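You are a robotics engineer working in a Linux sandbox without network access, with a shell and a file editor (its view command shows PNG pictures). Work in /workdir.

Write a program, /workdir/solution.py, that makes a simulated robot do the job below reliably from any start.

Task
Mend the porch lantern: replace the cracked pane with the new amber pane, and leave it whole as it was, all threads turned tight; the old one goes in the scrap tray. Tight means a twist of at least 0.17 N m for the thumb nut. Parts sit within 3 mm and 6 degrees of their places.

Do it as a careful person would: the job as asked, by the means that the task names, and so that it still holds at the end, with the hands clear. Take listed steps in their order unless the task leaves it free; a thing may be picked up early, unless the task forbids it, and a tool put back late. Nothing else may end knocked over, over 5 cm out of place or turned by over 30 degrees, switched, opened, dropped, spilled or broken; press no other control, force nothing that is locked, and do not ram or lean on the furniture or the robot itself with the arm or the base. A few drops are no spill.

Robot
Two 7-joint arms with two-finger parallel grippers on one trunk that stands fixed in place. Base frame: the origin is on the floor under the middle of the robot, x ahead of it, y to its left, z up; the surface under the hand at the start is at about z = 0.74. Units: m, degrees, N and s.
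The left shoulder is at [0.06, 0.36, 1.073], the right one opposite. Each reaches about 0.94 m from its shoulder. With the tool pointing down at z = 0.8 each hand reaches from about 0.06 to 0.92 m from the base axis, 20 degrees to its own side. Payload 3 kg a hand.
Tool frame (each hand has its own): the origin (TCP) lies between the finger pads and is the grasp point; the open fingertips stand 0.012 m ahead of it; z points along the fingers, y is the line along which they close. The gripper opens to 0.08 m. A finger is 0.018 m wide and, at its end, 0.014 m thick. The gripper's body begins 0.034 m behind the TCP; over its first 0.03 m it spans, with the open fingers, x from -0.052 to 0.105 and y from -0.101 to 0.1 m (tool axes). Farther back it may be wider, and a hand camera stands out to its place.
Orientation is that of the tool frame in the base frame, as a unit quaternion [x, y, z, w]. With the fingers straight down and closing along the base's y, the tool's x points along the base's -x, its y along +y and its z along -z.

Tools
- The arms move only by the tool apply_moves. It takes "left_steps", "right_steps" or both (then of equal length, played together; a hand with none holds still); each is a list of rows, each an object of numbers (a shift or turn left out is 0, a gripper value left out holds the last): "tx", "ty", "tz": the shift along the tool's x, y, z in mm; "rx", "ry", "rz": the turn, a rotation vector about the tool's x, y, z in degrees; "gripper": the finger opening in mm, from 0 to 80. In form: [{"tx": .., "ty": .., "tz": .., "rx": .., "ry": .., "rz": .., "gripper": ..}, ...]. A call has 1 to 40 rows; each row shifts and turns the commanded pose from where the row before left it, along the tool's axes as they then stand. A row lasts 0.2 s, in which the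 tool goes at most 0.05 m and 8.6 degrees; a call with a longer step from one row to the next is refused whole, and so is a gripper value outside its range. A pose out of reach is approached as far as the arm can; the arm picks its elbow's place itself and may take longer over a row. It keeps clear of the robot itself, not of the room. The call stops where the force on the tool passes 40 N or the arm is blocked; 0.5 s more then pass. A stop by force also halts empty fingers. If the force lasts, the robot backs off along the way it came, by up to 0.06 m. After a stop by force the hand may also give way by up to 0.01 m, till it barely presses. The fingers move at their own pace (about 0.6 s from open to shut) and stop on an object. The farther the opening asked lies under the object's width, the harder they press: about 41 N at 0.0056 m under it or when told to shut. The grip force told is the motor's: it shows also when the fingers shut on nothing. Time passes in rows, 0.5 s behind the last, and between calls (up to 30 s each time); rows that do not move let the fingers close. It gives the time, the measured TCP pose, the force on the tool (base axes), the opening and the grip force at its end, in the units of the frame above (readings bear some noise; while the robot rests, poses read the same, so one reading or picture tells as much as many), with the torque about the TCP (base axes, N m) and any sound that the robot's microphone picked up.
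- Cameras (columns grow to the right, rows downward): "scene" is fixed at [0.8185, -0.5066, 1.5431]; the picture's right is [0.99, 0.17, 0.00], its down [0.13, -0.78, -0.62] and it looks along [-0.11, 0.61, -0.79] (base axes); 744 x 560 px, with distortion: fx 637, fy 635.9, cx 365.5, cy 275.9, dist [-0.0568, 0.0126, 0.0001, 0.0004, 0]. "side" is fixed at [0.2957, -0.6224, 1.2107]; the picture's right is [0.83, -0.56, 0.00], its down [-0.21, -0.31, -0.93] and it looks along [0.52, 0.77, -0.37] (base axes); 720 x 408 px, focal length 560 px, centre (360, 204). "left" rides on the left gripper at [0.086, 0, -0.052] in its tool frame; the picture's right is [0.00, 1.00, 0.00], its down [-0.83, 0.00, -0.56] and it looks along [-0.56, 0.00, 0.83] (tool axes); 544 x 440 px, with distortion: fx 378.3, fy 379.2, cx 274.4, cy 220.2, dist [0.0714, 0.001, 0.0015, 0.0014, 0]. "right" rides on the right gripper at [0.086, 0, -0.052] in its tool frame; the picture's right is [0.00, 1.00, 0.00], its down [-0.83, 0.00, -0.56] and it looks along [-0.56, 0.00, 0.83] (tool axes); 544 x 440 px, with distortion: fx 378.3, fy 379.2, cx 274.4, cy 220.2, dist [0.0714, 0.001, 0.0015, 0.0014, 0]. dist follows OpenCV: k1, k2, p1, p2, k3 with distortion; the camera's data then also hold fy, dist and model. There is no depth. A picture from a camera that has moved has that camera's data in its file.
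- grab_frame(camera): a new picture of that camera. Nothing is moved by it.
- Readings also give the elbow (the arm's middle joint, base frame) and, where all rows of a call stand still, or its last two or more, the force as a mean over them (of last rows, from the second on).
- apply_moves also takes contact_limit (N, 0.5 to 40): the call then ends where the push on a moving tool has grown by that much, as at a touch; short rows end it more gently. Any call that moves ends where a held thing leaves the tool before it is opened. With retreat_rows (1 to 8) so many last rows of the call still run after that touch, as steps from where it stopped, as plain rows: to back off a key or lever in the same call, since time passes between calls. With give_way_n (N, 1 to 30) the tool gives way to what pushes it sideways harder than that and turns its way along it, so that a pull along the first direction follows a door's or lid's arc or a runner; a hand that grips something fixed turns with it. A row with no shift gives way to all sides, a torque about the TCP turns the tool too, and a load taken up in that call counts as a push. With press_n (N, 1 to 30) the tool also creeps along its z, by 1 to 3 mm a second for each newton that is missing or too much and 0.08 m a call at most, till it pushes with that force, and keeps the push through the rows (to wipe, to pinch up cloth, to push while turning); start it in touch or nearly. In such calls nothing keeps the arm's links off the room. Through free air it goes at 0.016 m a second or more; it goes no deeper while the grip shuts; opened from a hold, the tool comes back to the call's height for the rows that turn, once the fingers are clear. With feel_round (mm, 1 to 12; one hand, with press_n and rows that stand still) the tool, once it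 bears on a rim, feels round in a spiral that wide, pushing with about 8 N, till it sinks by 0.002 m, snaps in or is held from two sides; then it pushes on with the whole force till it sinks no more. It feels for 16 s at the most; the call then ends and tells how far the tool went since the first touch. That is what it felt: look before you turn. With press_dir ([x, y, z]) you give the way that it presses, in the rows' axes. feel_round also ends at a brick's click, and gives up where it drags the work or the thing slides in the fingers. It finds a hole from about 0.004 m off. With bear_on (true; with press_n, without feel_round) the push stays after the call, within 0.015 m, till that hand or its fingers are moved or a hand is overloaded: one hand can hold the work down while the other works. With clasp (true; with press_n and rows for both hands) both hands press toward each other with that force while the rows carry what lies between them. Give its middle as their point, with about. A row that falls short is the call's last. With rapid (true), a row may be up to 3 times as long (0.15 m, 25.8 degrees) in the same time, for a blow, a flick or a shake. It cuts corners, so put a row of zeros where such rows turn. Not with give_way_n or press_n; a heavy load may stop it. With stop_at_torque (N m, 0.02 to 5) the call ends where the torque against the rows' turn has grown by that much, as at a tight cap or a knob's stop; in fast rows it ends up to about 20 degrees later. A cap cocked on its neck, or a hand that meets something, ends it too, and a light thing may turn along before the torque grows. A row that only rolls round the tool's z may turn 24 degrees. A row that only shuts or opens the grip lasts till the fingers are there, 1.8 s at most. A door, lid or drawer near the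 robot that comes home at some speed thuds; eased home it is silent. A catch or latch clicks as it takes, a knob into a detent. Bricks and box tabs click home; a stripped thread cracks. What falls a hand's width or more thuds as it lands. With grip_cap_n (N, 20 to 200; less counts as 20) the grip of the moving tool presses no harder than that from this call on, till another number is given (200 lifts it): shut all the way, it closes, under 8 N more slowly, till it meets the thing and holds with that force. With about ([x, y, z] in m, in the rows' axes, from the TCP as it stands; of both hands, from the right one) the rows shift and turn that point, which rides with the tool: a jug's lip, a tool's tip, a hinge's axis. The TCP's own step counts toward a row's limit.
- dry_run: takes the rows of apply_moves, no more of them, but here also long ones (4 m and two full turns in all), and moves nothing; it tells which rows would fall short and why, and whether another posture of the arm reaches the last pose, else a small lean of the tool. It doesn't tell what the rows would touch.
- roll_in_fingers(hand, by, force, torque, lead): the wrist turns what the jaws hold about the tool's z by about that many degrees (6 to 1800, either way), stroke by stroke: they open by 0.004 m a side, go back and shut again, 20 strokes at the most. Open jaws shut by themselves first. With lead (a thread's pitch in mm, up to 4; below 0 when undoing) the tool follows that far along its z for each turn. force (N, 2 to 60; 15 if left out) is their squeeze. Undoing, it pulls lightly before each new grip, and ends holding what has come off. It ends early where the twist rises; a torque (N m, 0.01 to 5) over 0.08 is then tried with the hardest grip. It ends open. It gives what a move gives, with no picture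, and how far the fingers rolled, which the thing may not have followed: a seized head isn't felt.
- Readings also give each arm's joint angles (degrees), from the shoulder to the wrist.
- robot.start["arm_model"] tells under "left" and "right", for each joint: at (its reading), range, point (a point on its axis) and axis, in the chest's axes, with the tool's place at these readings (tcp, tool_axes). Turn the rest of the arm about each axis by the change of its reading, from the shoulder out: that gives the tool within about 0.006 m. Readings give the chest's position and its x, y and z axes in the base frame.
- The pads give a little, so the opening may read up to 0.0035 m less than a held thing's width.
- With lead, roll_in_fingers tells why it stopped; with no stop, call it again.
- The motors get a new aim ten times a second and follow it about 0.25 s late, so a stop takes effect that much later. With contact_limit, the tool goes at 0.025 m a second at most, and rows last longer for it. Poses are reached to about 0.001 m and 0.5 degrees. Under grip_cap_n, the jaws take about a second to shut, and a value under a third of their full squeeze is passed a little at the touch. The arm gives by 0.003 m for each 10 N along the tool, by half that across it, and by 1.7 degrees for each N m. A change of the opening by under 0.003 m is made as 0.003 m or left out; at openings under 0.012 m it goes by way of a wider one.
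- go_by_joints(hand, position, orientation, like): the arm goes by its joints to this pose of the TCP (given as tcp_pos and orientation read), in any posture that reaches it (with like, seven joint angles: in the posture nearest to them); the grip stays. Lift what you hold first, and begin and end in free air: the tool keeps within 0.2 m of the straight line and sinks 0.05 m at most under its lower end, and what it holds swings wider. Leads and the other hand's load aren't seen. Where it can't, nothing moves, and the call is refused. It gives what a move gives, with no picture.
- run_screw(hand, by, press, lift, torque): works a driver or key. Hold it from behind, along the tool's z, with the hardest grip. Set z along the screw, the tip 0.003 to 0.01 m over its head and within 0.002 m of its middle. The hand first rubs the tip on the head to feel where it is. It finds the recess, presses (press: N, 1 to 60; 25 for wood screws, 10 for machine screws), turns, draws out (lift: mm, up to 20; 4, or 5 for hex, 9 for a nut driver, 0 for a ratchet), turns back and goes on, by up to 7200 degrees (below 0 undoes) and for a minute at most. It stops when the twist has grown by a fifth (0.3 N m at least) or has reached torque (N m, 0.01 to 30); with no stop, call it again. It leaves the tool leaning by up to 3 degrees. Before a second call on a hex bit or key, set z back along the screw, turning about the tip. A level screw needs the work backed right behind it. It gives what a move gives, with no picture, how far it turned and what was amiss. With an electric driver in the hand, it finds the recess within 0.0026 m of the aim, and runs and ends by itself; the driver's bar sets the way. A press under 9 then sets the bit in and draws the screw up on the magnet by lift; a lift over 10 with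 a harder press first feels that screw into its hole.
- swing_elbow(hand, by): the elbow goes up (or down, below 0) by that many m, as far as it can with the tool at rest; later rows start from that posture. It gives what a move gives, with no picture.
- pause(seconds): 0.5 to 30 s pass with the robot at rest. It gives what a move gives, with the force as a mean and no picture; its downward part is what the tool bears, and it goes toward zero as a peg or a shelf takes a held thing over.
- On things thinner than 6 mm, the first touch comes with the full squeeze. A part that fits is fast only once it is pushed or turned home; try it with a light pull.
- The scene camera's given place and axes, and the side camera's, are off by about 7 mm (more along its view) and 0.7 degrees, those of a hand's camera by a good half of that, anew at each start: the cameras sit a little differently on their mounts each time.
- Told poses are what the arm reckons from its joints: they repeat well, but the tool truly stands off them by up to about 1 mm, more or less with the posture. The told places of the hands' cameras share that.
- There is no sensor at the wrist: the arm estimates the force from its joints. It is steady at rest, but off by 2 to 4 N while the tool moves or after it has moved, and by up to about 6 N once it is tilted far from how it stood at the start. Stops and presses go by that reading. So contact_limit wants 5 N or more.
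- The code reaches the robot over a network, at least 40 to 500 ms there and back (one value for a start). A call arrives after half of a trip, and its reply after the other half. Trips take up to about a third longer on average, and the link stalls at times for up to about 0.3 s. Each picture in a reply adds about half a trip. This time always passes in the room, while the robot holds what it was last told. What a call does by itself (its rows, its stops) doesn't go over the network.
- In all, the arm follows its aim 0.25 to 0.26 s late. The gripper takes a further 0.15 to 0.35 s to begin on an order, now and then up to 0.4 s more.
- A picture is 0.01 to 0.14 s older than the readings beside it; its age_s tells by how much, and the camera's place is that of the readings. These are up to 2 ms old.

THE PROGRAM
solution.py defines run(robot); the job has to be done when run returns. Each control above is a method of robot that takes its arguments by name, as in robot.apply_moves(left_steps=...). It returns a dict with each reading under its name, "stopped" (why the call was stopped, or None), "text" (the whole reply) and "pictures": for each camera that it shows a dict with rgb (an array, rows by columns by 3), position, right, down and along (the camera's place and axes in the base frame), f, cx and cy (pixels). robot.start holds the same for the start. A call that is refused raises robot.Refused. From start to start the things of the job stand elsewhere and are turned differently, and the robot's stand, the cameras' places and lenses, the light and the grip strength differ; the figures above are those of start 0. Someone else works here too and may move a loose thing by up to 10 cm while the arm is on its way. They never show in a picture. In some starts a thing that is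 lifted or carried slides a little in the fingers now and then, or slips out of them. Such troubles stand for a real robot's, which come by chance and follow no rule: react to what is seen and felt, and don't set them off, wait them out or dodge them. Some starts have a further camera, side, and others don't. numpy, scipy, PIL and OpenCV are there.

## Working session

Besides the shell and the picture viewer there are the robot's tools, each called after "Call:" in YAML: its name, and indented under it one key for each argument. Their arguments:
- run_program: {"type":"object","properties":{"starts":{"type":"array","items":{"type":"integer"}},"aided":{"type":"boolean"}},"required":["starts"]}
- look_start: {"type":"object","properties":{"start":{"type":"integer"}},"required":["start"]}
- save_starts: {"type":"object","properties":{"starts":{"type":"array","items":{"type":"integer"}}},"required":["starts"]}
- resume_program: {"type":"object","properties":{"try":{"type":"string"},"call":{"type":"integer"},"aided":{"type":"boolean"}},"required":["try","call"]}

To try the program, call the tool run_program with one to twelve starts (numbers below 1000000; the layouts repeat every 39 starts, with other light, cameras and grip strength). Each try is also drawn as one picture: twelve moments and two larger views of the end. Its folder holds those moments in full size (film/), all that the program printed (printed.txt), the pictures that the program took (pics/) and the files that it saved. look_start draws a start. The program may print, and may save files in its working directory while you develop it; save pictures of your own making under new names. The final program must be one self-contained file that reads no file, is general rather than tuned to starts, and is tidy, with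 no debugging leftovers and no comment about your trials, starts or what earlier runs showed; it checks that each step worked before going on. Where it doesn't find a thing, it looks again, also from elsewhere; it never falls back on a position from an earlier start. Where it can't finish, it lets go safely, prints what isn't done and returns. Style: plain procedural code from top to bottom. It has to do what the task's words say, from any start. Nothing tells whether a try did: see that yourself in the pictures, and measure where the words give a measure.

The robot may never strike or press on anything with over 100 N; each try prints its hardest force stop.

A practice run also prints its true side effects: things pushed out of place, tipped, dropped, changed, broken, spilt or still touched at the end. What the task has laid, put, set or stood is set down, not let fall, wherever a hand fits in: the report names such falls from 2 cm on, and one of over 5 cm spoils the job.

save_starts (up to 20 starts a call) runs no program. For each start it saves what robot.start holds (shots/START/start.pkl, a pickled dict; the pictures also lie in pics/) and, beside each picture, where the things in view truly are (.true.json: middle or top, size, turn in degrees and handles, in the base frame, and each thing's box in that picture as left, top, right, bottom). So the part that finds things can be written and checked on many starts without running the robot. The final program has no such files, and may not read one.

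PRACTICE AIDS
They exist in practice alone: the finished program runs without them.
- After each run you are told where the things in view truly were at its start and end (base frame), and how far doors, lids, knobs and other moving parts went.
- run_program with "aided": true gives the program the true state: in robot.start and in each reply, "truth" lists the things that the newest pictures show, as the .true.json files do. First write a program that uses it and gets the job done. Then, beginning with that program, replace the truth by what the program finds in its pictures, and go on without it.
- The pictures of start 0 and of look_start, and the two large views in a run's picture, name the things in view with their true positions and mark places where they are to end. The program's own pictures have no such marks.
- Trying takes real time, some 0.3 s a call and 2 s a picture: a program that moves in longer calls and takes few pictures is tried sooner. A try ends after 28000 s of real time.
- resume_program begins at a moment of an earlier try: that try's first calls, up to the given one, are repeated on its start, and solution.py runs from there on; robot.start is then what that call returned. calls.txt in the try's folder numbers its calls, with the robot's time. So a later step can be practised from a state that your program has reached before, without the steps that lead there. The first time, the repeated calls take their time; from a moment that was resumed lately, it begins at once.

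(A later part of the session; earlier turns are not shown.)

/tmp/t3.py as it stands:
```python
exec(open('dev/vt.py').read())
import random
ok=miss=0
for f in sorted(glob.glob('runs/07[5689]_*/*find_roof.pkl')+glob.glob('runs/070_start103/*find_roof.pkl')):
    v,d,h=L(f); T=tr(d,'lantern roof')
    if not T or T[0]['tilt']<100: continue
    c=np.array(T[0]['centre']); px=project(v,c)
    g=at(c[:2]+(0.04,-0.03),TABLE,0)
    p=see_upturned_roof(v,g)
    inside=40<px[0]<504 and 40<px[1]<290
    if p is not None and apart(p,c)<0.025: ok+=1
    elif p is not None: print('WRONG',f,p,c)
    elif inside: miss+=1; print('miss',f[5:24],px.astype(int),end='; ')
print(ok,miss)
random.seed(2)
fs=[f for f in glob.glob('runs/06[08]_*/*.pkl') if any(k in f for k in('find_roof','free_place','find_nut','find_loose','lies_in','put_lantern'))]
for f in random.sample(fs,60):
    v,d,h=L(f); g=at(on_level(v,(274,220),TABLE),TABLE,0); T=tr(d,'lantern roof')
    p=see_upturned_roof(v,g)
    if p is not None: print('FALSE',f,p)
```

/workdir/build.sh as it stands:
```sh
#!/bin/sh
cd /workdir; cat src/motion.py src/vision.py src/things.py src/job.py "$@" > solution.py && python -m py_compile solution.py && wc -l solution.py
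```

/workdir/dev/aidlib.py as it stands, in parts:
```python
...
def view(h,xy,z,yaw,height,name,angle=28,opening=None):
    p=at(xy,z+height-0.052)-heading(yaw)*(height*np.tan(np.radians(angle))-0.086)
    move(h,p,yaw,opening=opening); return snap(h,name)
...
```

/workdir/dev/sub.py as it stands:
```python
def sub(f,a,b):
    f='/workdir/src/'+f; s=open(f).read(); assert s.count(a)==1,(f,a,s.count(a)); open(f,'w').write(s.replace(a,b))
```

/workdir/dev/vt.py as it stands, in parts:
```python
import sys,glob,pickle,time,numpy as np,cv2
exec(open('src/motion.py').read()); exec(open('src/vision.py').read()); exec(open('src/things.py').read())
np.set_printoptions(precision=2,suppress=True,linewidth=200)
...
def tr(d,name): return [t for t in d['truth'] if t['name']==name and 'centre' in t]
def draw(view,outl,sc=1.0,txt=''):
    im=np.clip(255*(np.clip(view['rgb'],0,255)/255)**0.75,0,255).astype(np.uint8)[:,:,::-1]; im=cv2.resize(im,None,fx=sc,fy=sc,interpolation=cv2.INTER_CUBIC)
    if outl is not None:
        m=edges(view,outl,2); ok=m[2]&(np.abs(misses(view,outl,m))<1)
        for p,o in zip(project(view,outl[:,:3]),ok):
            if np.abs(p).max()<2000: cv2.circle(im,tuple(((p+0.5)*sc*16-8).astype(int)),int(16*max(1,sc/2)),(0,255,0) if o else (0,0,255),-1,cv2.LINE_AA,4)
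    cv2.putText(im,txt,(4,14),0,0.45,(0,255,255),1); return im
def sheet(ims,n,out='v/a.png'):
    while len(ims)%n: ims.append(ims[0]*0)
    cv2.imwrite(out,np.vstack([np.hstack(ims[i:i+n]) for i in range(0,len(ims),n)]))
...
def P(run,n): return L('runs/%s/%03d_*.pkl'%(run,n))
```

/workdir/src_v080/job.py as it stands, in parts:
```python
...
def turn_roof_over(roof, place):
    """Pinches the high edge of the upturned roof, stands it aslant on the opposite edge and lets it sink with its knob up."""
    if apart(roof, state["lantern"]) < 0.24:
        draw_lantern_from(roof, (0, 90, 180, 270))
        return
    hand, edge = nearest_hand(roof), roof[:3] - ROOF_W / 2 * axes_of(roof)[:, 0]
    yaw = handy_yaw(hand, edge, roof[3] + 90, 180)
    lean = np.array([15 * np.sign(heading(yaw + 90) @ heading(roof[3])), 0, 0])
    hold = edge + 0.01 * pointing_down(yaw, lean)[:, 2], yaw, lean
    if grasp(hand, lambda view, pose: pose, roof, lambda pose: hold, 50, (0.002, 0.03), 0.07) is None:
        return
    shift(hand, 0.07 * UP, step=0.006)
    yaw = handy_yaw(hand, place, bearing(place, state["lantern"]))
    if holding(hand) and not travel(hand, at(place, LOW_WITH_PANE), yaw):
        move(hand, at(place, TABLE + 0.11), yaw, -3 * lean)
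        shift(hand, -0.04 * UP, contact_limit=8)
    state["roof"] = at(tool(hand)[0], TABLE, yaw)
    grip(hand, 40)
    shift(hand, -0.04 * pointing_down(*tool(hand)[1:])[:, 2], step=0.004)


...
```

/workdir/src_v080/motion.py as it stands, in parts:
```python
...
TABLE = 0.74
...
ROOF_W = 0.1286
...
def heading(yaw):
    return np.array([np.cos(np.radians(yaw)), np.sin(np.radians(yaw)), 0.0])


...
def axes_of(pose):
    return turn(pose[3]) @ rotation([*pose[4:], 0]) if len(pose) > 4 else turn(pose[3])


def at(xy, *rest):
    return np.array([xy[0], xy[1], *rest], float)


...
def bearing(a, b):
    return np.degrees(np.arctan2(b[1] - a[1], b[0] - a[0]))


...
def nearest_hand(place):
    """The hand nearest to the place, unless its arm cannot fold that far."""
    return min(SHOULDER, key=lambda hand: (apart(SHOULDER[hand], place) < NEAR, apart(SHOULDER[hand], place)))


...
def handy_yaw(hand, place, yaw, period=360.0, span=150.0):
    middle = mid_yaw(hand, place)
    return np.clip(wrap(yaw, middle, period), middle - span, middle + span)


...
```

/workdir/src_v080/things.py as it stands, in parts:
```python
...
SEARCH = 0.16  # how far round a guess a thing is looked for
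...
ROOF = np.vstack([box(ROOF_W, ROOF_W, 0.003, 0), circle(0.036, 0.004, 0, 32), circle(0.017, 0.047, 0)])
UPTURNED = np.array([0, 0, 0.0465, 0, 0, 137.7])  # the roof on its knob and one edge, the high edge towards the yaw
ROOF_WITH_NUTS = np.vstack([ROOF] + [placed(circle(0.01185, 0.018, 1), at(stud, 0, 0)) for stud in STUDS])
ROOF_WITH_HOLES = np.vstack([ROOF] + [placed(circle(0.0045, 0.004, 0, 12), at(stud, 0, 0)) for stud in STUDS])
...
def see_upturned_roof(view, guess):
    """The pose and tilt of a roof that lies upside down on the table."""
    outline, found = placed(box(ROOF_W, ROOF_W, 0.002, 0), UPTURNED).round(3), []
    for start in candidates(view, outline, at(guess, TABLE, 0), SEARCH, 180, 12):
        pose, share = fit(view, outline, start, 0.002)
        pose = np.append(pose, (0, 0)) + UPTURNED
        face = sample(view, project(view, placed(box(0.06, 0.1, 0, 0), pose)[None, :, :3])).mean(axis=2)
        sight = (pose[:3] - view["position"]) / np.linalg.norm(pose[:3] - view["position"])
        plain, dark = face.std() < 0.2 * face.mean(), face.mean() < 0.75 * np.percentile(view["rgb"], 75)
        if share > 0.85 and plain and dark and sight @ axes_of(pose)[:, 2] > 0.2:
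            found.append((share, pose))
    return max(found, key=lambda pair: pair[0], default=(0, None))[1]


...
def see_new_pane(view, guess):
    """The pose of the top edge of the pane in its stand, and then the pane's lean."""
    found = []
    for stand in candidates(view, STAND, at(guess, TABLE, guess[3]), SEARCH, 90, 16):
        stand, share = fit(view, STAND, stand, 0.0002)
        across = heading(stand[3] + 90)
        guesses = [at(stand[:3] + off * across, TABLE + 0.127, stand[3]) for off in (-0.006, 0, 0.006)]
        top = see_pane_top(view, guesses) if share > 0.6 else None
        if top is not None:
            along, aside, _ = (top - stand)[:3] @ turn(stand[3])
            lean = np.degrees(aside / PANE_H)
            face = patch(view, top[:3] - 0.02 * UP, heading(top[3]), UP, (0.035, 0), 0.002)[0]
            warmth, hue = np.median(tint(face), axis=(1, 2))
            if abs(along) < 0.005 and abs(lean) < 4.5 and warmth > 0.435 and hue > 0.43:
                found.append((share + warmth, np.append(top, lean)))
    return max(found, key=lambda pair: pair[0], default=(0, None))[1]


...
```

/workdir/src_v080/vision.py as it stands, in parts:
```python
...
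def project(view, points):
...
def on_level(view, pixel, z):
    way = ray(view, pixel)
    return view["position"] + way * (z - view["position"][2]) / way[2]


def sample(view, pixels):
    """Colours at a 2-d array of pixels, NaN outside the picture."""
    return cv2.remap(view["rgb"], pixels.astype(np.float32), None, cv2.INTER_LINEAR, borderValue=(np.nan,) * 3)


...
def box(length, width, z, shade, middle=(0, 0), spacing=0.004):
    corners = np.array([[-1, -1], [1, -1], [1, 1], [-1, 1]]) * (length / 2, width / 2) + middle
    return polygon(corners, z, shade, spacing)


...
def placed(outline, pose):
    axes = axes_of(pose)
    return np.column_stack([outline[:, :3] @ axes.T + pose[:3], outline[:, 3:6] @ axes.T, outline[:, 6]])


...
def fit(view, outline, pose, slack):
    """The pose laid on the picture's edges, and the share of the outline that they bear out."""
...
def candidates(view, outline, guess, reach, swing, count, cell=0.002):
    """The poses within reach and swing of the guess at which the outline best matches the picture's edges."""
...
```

```bash
cd /workdir && cat > /tmp/t4.py <<'E'
exec(open('dev/vt.py').read())
O=placed(box(ROOF_W,ROOF_W,0.002,0),UPTURNED).round(3)
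v,d,h=P('081_start137',62)
print(tr(d,'lantern roof'))
g=at(d['state']['roof'][:2]+(0,-.2),TABLE,0)
print(g)
ims=[]
for q in candidates(v,O,g,SEARCH,180,12):
    p,s=fit(v,O,q,0.002); print(q,p,'%.2f'%s)
best=[]
for yaw in range(-180,180,6):
  for dx in (-0.015,0,0.015):
   for dy in (-0.015,0,0.015):
    p,s=fit(v,O,np.array([.346+dx,-.285+dy,TABLE,yaw]),0.002); best.append((s,p))
best.sort(key=lambda t:-t[0])
for s,p in best[:4]: print('%.2f'%s,p)
ims.append(draw(v,placed(O,best[0][1]),1.6,'best'))
sheet(ims,1)
E
python3 /tmp/t4.py
```

```text
[{'name': 'lantern roof', 'centre': [0.346, -0.285, 0.766], 'size': [0.128, 0.128, 0.054], 'yaw': -72.0, 'tilt': 149, 'foot_top_z': [0.697, 0.835]}]
[ 0.41 -0.3   0.74  0.  ]
[ 0.34 -0.3   0.74  2.  ] [ 0.34 -0.3   0.74  1.05] 0.34
[  0.39  -0.28   0.74 180.  ] [  0.4   -0.28   0.74 181.04] 0.33
[  0.45  -0.46   0.74 180.  ] [  0.45  -0.47   0.74 179.83] 0.59
[   0.45   -0.46    0.74 -180.  ] [   0.45   -0.47    0.74 -180.17] 0.59
[   0.39   -0.28    0.74 -180.  ] [   0.4    -0.28    0.74 -178.96] 0.33
[  0.48  -0.46   0.74 180.  ] [  0.48  -0.47   0.74 179.89] 0.50
[ 0.33 -0.29  0.74 14.  ] [ 0.33 -0.29  0.74 12.42] 0.38
[   0.48   -0.46    0.74 -180.  ] [   0.48   -0.47    0.74 -180.11] 0.50
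[ 0.46 -0.46  0.74  0.  ] [ 0.46 -0.46  0.74 -2.01] 0.46
[  0.45  -0.46   0.74 178.  ] [  0.45  -0.45   0.74 179.99] 0.48
[  0.46  -0.46   0.74 178.  ] [  0.46  -0.46   0.74 179.32] 0.44
[   0.45   -0.46    0.74 -180.  ] [   0.45   -0.46    0.74 -180.14] 0.51
0.39 [ 0.33 -0.29  0.74 14.93]
0.38 [ 0.33 -0.29  0.74 12.43]
0.36 [ 0.34 -0.3   0.74  1.13]
0.36 [ 0.34 -0.3   0.74  3.91]
```

View /workdir/v/a.png

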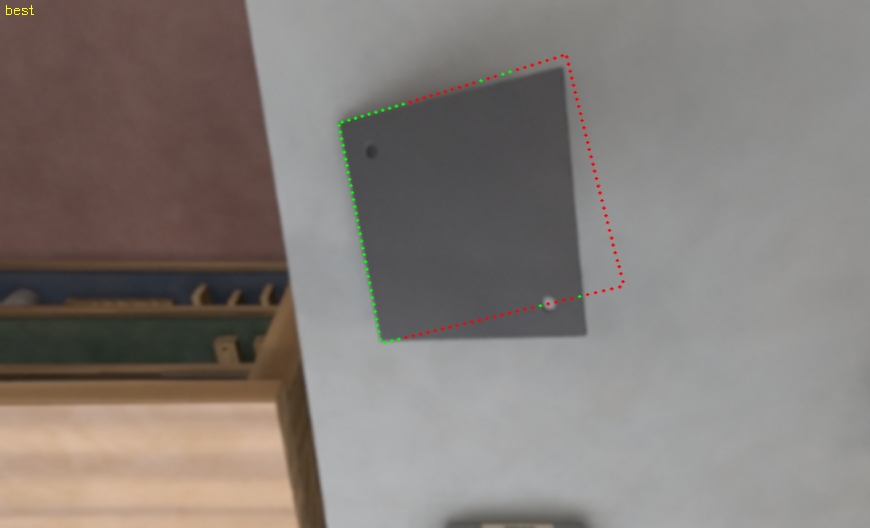

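```bash
cd /workdir && cp -r src src_v081 && cat > /tmp/e.py <<'E'
exec(open('dev/sub.py').read())
sub('things.py','''UPTURNED = np.array([0, 0, 0.0465, 0, 0, 137.7])  # the roof on its knob and one edge, the high edge towards the yaw
''','''UPTURNED = np.array([[0, 0, 0.0465, 0, 0, 137.7], [0, 0, 0.0492, 0, 106, 106]])  # the roof on its knob and an edge or corner
''')
sub('things.py','''    outline, found = placed(box(ROOF_W, ROOF_W, 0.002, 0), UPTURNED).round(3), []
    for start in candidates(view, outline, at(guess, TABLE, 0), SEARCH, 180, 12):
        pose, share = fit(view, outline, start, 0.002)
        pose = np.append(pose, (0, 0)) + UPTURNED
        face = sample(view, project(view, placed(box(0.06, 0.1, 0, 0), pose)[None, :, :3])).mean(axis=2)
        sight = (pose[:3] - view["position"]) / np.linalg.norm(pose[:3] - view["position"])
        plain, dark = face.std() < 0.2 * face.mean(), face.mean() < 0.75 * np.percentile(view["rgb"], 75)
        if share > 0.85 and plain and dark and sight @ axes_of(pose)[:, 2] > 0.2:
            found.append((share, pose))
''','''    found = []
    for posture in UPTURNED:
        outline = placed(box(ROOF_W, ROOF_W, 0.002, 0), posture).round(3)
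        for start in candidates(view, outline, at(guess, TABLE, 0), SEARCH, 180, 12):
            pose, share = fit(view, outline, start, 0.002)
            pose = np.append(pose, (0, 0)) + posture
            face = sample(view, project(view, placed(box(0.06, 0.1, 0, 0), pose)[None, :, :3])).mean(axis=2)
            sight = (pose[:3] - view["position"]) / np.linalg.norm(pose[:3] - view["position"])
            plain, dark = face.std() < 0.2 * face.mean(), face.mean() < 0.75 * np.percentile(view["rgb"], 75)
            if share > 0.85 and plain and dark and sight @ axes_of(pose)[:, 2] > 0.2:
                found.append((share, pose))
''')
sub('job.py','''    yaw = handy_yaw(hand, edge, roof[3] + 90, 180)
    lean = np.array([15 * np.sign(heading(yaw + 90) @ heading(roof[3])), 0, 0])
''','''    yaw = handy_yaw(hand, edge, bearing(roof, edge) + 90, 180)
    lean = np.array([15 * np.sign(heading(yaw + 90) @ (edge - roof[:3])), 0, 0])
''')
sub('things.py','''TABLE + 0.127, stand[3]) for off in (-0.006, 0, 0.006)]''','''TABLE + 0.127, stand[3]) for off in np.arange(-2, 3) * 0.006]''')
sub('things.py','abs(lean) < 4.5','abs(lean) < 7.5')
E
python3 /tmp/e.py; cat > /tmp/t4.py <<'E'
exec(open('dev/vt.py').read())
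for n,off in ((58,(0,0)),(60,(-.18,0)),(62,(0,-.2))):
    v,d,h=P('081_start137',n)
    g=at(d['state']['roof'][:2]+off,TABLE,0)
    t=time.time(); p=see_upturned_roof(v,g); print(n,p,time.time()-t)
v,d,h=P('081_start134',67); print(see_new_pane(v,d['state']['new pane']))
E
python3 /tmp/t4.py; python3 /tmp/t3.py; cat dev/res.py; cat dev/inject2.py; ls runs/081_start137/*.pkl | sed -n '55,70p'; ls runs/081_start134/*.pkl | sed -n '62,70p'
```

```text
58 None 12.054089784622192
60 None 10.876699447631836
62 None 10.360087394714355
[ 0.79  0.33  0.87 -4.14 -5.03]
Still running in the background as job /tmp/bash_jobs.1000/e6f3347e9f37 (pid 15826).
```

```bash
cd /workdir && cat /tmp/bash_jobs.1000/e6f3347e9f37/stdout | tail -n +5; kill -- -$(cat /tmp/bash_jobs.1000/e6f3347e9f37/pid); cat > /tmp/t4.py <<'E'
exec(open('dev/vt.py').read())
O=placed(box(ROOF_W,ROOF_W,0.002,0),UPTURNED[1]).round(3)
v,d,h=P('081_start137',62)
g=at(d['state']['roof'][:2]+(0,-.2),TABLE,0)
ims=[]
t=time.time()
c=candidates(v,O,g,SEARCH,180,12); print(time.time()-t, len(set(O[:,2])))
res=[]
for q in c:
    p,s=fit(v,O,q,0.002); print(q,p,'%.2f'%s); res.append((s,p))
print(time.time()-t)
s,p=max(res,key=lambda t:t[0])
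pose=np.append(p,(0,0))+UPTURNED[1]
ims.append(draw(v,placed(O,p),1.3,'best'))
q=fit(v,box(ROOF_W,ROOF_W,0.002,0),pose,0.004); q=fit(v,box(ROOF_W,ROOF_W,0.002,0),q[0],0.004); print(q)
ims.append(draw(v,placed(box(ROOF_W,ROOF_W,0.002,0),q[0]),1.3,'free'))
sheet(ims,2)
E
python3 /tmp/t4.py
```

```text
7.42482590675354 64
[  0.34  -0.3    0.74 102.  ] [  0.34  -0.3    0.74 102.46] 0.73
[ 0.33 -0.29  0.74  6.  ] [ 0.33 -0.29  0.74  4.07] 0.39
[  0.33  -0.3    0.74 104.  ] [  0.34  -0.3    0.74 103.78] 0.45
[ 0.33 -0.29  0.74  4.  ] [ 0.33 -0.29  0.74  4.31] 0.31
[ 0.34 -0.29  0.74  4.  ] [ 0.34 -0.29  0.74  4.33] 0.42
[  0.43  -0.46   0.74 -92.  ] [  0.43  -0.46   0.74 -92.13] 0.45
[  0.34  -0.29   0.74 100.  ] [  0.34  -0.3    0.74 102.39] 0.73
[ 0.35 -0.29  0.74  6.  ] [ 0.35 -0.28  0.74  4.69] 0.46
[  0.34  -0.3    0.74 104.  ] [  0.34  -0.3    0.74 103.12] 0.65
[ 0.43 -0.46  0.74  0.  ] [ 0.43 -0.46  0.74  1.24] 0.45
[  0.4   -0.46   0.74 -92.  ] [  0.4   -0.46   0.74 -91.94] 0.39
[  0.41  -0.46   0.74 -92.  ] [  0.41  -0.46   0.74 -91.98] 0.41
7.788976669311523
(array([  0.34,  -0.3 ,   0.79, 116.86, 118.22,  92.51]), np.float64(1.0))
```

View /workdir/v/a.png

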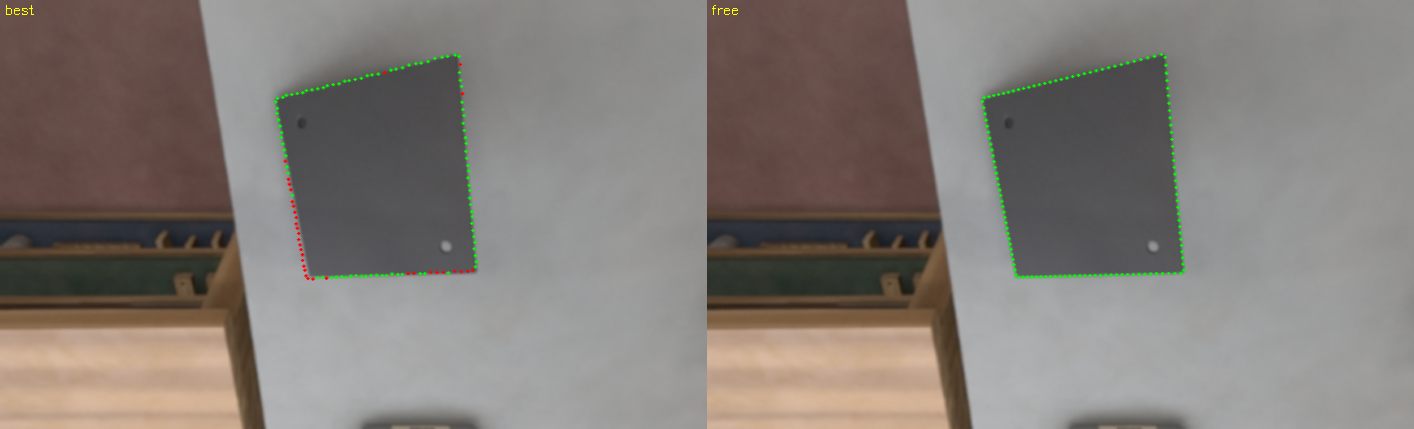

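```bash
cd /workdir && cat > /tmp/e.py <<'E'
exec(open('dev/sub.py').read())
sub('things.py','''    found = []
    for posture in UPTURNED:
        outline = placed(box(ROOF_W, ROOF_W, 0.002, 0), posture).round(3)
        for start in candidates(view, outline, at(guess, TABLE, 0), SEARCH, 180, 12):
            pose, share = fit(view, outline, start, 0.002)
            pose = np.append(pose, (0, 0)) + posture
''','''    rim, found = box(ROOF_W, ROOF_W, 0.002, 0), []
    for posture in UPTURNED:
        outline = placed(rim, posture)
        outline[:, 2] = np.round(outline[:, 2] / 0.004) * 0.004
        for start in candidates(view, outline, at(guess, TABLE, 0), SEARCH, 180, 12):
            pose, share = fit(view, rim, fit(view, rim, np.append(start, (0, 0)) + posture, 0.002)[0], 0.002)
''')
sub('things.py','''            if share > 0.85 and plain and dark and sight @ axes_of(pose)[:, 2] > 0.2:
''','''            if share > 0.85 and plain and dark and sight @ axes_of(pose)[:, 2] > 0.2 and 130 < np.hypot(*pose[4:]) < 156:
''')
sub('job.py','''    hand, edge = nearest_hand(roof), roof[:3] - ROOF_W / 2 * axes_of(roof)[:, 0]
''','''    hand, sides = nearest_hand(roof), [axes_of(roof) @ heading(yaw) for yaw in (0, 90, 180, 270)]
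    edge = roof[:3] + ROOF_W / 2 * max(sides, key=lambda side: side[2])
''')
E
python3 /tmp/e.py; cat > /tmp/t4.py <<'E'
exec(open('dev/vt.py').read())
for n,off in ((58,(0,0)),(60,(-.18,0)),(62,(0,-.2))):
    v,d,h=P('081_start137',n)
    g=at(d['state']['roof'][:2]+off,TABLE,0)
    t=time.time(); p=see_upturned_roof(v,g); print(n,p,time.time()-t)
E
export OMP_NUM_THREADS=1; python3 /tmp/t4.py; cat dev/res.py; cat dev/inject2.py; ls runs/081_start137/*.pkl | sed -n '55,64p'; ls runs/081_start134/*.pkl | sed -n '62,70p'; (python3 /tmp/t3.py > /tmp/t3.out 2>&1 &)
```

```text
58 None 6.318141937255859
60 None 6.059825420379639
62 [  0.34  -0.3    0.79 116.86 118.22  92.51] 5.757273197174072
"""res.py RUN PIC 'python body'  -> builds solution.py that restores the state saved with picture PIC and runs the body; prints the call number"""
import sys,glob,pickle,re,os,numpy as np
run,n,body=sys.argv[1],int(sys.argv[2]),sys.argv[3]
d=pickle.load(open(glob.glob('runs/%s/%03d_*.pkl'%(run,n))[0],'rb'))
calls=[l.split() for l in open('runs/%s/calls.txt'%run)]
g=[c for c in calls if len(c)>3 and c[3]=='grab_frame']
first=pickle.load(open(sorted(glob.glob('runs/%s/[0-9]*.pkl'%run))[0],'rb'))
c=min(g,key=lambda c:abs(float(c[1])-d['clock']-0.2))
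np.set_printoptions(precision=8)
src='''

from numpy import array
def run(robot):
    state.clear()
    state.update(%r)
    state.update(robot=robot, now=robot.pause(seconds=0.5))
    try:
%s
        print("ok")
    except (RuntimeError, robot.Refused) as trouble:
        print("Stopped", trouble)
'''%(d.get('state',{}),'\n'.join('        '+l for l in body.split('\n')))
open('/tmp/res_body.py','w').write(src)
os.system('./build.sh /tmp/res_body.py dev/wrap.py '+' '.join(sys.argv[4:]))
print('call',c[:2],'clock',d['clock'])


# ---- development: open the fingers at random points of a carry, to practise the recovery ----
_play2=play; _R={'rng':None,'n':{'pane':0,'nut':0,'roof':0}}
_RATE={'pane':1.0,'nut':0.35,'roof':0.9}
def play(hand,rows,**o):
    f=sys._getframe(1); names=set()
    while f: names.add(f.f_code.co_name); f=f.f_back
    if _R['rng'] is None: _R['rng']=np.random.default_rng(int(state['robot'].start['pictures']['scene']['rgb'].sum())+int(time.time()))
    w=reading(hand,'gripper_width'); rng=_R['rng']
    if holding(hand) and not {'move_lantern','draw_lantern_from','withdraw','regrip_nut'}&names and 'press_n' not in o:
        kind='pane' if w<0.006 else 'nut' if w<0.029 else 'roof'
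        way=sum(np.linalg.norm([r.get(k,0) for k in('tx','ty','tz')]) for r in rows)/1000
        if way>0.015 and _R['n'][kind]<2 and tool(hand)[0][2]+0.0>0.75 and rng.random()<1-np.exp(-_RATE[kind]*way):
            n=int(rng.integers(len(rows))); rows=[dict(r) for r in rows[:n+2]]; rows[n]['gripper']=w*1000+11
            _R['n'][kind]+=1; _play2(hand,rows+[{},{}]); state['shut'][hand]=False
            log('INJECTED',kind,'t%.0f'%state['now']['clock'],_fmt(tool(hand)[0])); return True
    return _play2(hand,rows,**o)
runs/081_start137/055_find_lantern.pkl
runs/081_start137/056_grasp_wall.pkl
runs/081_start137/057_find_roof.pkl
runs/081_start137/058_find_roof.pkl
runs/081_start137/059_find_roof.pkl
runs/081_start137/060_find_roof.pkl
runs/081_start137/061_find_roof.pkl
runs/081_start137/062_find_roof.pkl
runs/081_start137/063_find_roof.pkl
runs/081_start137/064_find_roof.pkl
runs/081_start134/062_take_new_pane.pkl
runs/081_start134/063_take_new_pane.pkl
runs/081_start134/064_take_new_pane.pkl
runs/081_start134/065_find_lantern.pkl
runs/081_start134/066_inspect_pane.pkl
runs/081_start134/067_fit_new_pane.pkl
runs/081_start134/068_find_lantern.pkl
runs/081_start134/069_inspect_pane.pkl
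runs/081_start134/070_pick_up_pane.pkl
```

```bash
cd /workdir && python3 - <<'E'
exec(open('dev/vt.py').read())
for n in (57,58,59,60,61,62,63,64):
    v,d,h=P('081_start137',n); T=tr(d,'lantern roof')
    print(n,h,d['state']['roof'],d['state']['lantern'], project(v,np.array([.346,-.285,.78])), on_level(v,(274,220),TABLE))
E
python3 dev/res.py 081_start137 57 'park_roof(roof_place())'
```

```text
57 right [   0.41   -0.1     0.74 -178.26] [   0.44    0.08    0.88 -178.15] [-19.69 125.44] [ 0.44 -0.11  0.74]
58 right [   0.41   -0.1     0.74 -178.26] [   0.44    0.08    0.88 -178.15] [ 72.85 142.8 ] [ 0.45 -0.11  0.74]
59 right [   0.41   -0.1     0.74 -178.26] [   0.44    0.08    0.88 -178.15] [224.05 -36.2 ] [ 0.44 -0.06  0.74]
60 left [   0.41   -0.1     0.74 -178.26] [   0.44    0.08    0.88 -178.15] [114.02 287.55] [ 0.28 -0.1   0.74]
61 right [   0.41   -0.1     0.74 -178.26] [   0.44    0.08    0.88 -178.15] [-190.18  140.86] [0.45 0.1  0.74]
62 right [   0.41   -0.1     0.74 -178.26] [   0.44    0.08    0.88 -178.15] [297.91 143.9 ] [ 0.45 -0.31  0.74]
63 right [   0.41   -0.1     0.74 -178.26] [   0.44    0.08    0.88 -178.15] [ 16.05 -26.2 ] [ 0.57 -0.11  0.74]
64 right [   0.41   -0.1     0.74 -178.26] [   0.44    0.08    0.88 -178.15] [156.23 297.43] [ 0.42 -0.15  0.74]
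1711 solution.py
call ['278', '574.9'] clock 574.7
```

Call:
resume_program:
  try: "081_start137"
  call: 278
  aided: true

```text
start 137: the program ran to its end; ended at 845 s after 84 calls; force stops 0; side effects: lantern frame was pushed out of place; picture: runs/082_start137/film.png
truly, at the start (base frame, m): amber pane middle [0.594, 0.19, 0.807], turned 7.0 degrees; amber pane middle [0.678, -0.051, 0.817], turned 0.0 degrees; amber pane middle [0.678, 0.041, 0.817], turned -180.0 degrees; lantern roof middle [0.678, -0.005, 0.905], turned -90.0 degrees; thumb nut middle [0.632, 0.041, 0.889], turned -90.0 degrees; thumb nut middle [0.724, -0.051, 0.889], turned -90.0 degrees; cracked pane middle [0.632, -0.005, 0.817], turned -90.0 degrees; scrap tray top [0.708, -0.24, 0.744], turned -90.0 degrees; pane stand middle [0.594, 0.193, 0.755], turned 7.0 degrees; aluminum fence middle [0.698, 0.367, 0.766], turned 0.0 degrees; pine blank middle [0.698, 0.283, 0.749], turned 0.0 degrees; stop peg middle [0.658, 0.418, 0.767], turned -90.0 degrees; peg holder middle [0.698, 0.39, 0.75], turned -90.0 degrees; stop peg middle [0.738, 0.418, 0.767], turned -90.0 degrees; scrap tray middle [0.708, -0.24, 0.752], turned -90.0 degrees; lantern frame middle [0.678, -0.005, 0.815], turned -90.0 degrees
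truly, at the end (base frame, m): amber pane middle [0.594, 0.19, 0.807], turned 7.0 degrees; amber pane middle [0.438, 0.126, 0.817], turned -178.0 degrees; amber pane middle [0.394, 0.078, 0.817], turned -88.0 degrees; amber pane middle [0.442, 0.032, 0.817], turned 2.0 degrees; lantern roof middle [0.348, -0.161, 0.767], turned 171.0 degrees; thumb nut middle [0.431, 0.215, 0.747], turned -178.0 degrees; thumb nut middle [0.38, 0.148, 0.747], turned -155.0 degrees; cracked pane middle [0.486, 0.08, 0.817], turned 92.0 degrees; scrap tray top [0.708, -0.24, 0.744], turned -90.0 degrees; lantern frame middle [0.44, 0.079, 0.815], turned 92.0 degrees; star knob middle [0.57, 0.495, 0.752], turned 90.0 degrees
ok
clock 844.8 pics 18 cpu 103
```

```bash
cd /workdir && cat /tmp/t3.out; python3 dev/res.py 081_start134 65 'fit_new_pane()'
```

```text
1711 solution.py
call ['338', '674.5'] clock 674.2
```

Call:
resume_program:
  try: "081_start134"
  call: 338
  aided: true

```text
start 134: the program ran to its end; ended at 760 s after 64 calls; force stops 0; side effects: lantern frame was pushed out of place; picture: runs/083_start134/film.png
truly, at the start (base frame, m): amber pane middle [0.793, 0.333, 0.807], turned -4.0 degrees; amber pane middle [0.678, 0.099, 0.817], turned 0.0 degrees; amber pane middle [0.678, 0.191, 0.817], turned -180.0 degrees; lantern roof middle [0.678, 0.145, 0.905], turned -90.0 degrees; thumb nut middle [0.632, 0.191, 0.889], turned -90.0 degrees; thumb nut middle [0.724, 0.099, 0.889], turned -90.0 degrees; cracked pane middle [0.632, 0.145, 0.817], turned -90.0 degrees; scrap tray top [0.708, -0.09, 0.744], turned -90.0 degrees; scrap tray middle [0.708, -0.09, 0.752], turned -90.0 degrees; lantern leaflet middle [0.925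, -0.017, 0.873], turned -86.0 degrees
truly, at the end (base frame, m): amber pane middle [0.492, 0.101, 0.817], turned -89.0 degrees; amber pane middle [0.445, 0.146, 0.817], turned -178.0 degrees; amber pane middle [0.4, 0.098, 0.817], turned -88.0 degrees; amber pane middle [0.448, 0.053, 0.817], turned 2.0 degrees; lantern roof middle [0.363, -0.087, 0.767], turned 92.0 degrees; thumb nut middle [0.436, 0.311, 0.747], turned 179.0 degrees; thumb nut middle [0.416, 0.383, 0.747], turned -176.0 degrees; cracked pane middle [0.725, -0.092, 0.745], turned 90.0 degrees; scrap tray top [0.708, -0.09, 0.744], turned -90.0 degrees; lantern frame middle [0.447, 0.1, 0.815], turned 92.0 degrees; scrap tray middle [0.708, -0.09, 0.752], turned -90.0 degrees; pane stand middle [0.793, 0.335, 0.755], turned -4.0 degrees; lantern leaflet middle [0.925, -0.017, 0.873], turned -86.0 degrees; pine blank middle [0.698, 0.433, 0.749], turned 0.0 degrees
ok
clock 759.8 pics 9 cpu 8
```

```bash
cd /workdir && for i in $(seq 55); do pgrep -f t3.py >/dev/null || break; sleep 10; done; cat /tmp/t3.out; pgrep -f t3.py
```

```text
miss 070_start103/071_fi [131 236]; miss 070_start103/078_fi [251 275]; miss 075_start117/001_fi [ 90 197]; miss 075_start117/002_fi [171 270]; miss 075_start117/006_fi [170 269]; miss 075_start117/007_fi [103 148]; miss 075_start117/011_fi [341 271]; miss 076_start117/002_fi [171 269]; miss 076_start117/006_fi [170 269]; miss 076_start117/007_fi [102 148]; miss 079_start117/014_fi [ 51 162]; miss 079_start117/058_fi [44 85]; miss 079_start117/062_fi [48 86]; miss 079_start117/066_fi [284  81]; miss 079_start117/081_fi [ 63 213]; miss 079_start117/082_fi [144 276]; miss 079_start117/086_fi [145 277]; miss 079_start117/087_fi [ 67 124]; miss 079_start117/090_fi [315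 274]; miss 079_start117/091_fi [121 187]; miss 079_start117/129_fi [142 262]; miss 079_start117/134_fi [139 254]; 29 22
```

```bash
cd /workdir && export OMP_NUM_THREADS=1 && sed -e "s#exec(open('dev/vt.py').read())#exec(open('dev/vt.py').read()); exec(open('src_v081/things.py').read())#" -e '/^random.seed/,$d' /tmp/t3.py > /tmp/t3o.py && timeout 560 python3 /tmp/t3o.py
```

```text
miss 070_start103/071_fi [131 236]; miss 070_start103/078_fi [251 275]; miss 075_start117/001_fi [ 90 197]; miss 075_start117/002_fi [171 270]; miss 075_start117/006_fi [170 269]; miss 075_start117/007_fi [103 148]; miss 075_start117/011_fi [341 271]; miss 076_start117/002_fi [171 269]; miss 076_start117/006_fi [170 269]; miss 076_start117/007_fi [102 148]; miss 079_start117/014_fi [ 51 162]; miss 079_start117/058_fi [44 85]; miss 079_start117/062_fi [48 86]; miss 079_start117/066_fi [284  81]; miss 079_start117/081_fi [ 63 213]; miss 079_start117/082_fi [144 276]; miss 079_start117/086_fi [145 277]; miss 079_start117/087_fi [ 67 124]; miss 079_start117/090_fi [315 274]; miss 079_start117/091_fi [121 187]; miss 079_start117/134_fi [139 254]; 30 21
```

```bash
cd /workdir && ./build.sh dev/wrap.py && cat dev/ev.sh && cat dev/dl.sh
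```

```text
1697 solution.py
#!/bin/sh
for d in runs/$1_*; do echo "== ${d#runs/}: $(grep -E 'left the tool|MISS|INJECTED|draw_lantern_from t|regrip_pane t|clear_roof t|pick_up_pane t|turn_nut_over t|sound' $d/log.txt | sed 's/the held thing left the tool.*/SLIP/; s/  */ /g' | cut -c1-60 | tr '\n' ';')"; done
#!/bin/sh
grep -vE 'see_pane_top|see_frame|see_table|see_tray|see_new_pane|straighten' runs/$1/log.txt | sed 's/the force on the tool changed.*/F/; s/the torque grew.*/TQ/' | cut -c1-${2:-150}
```

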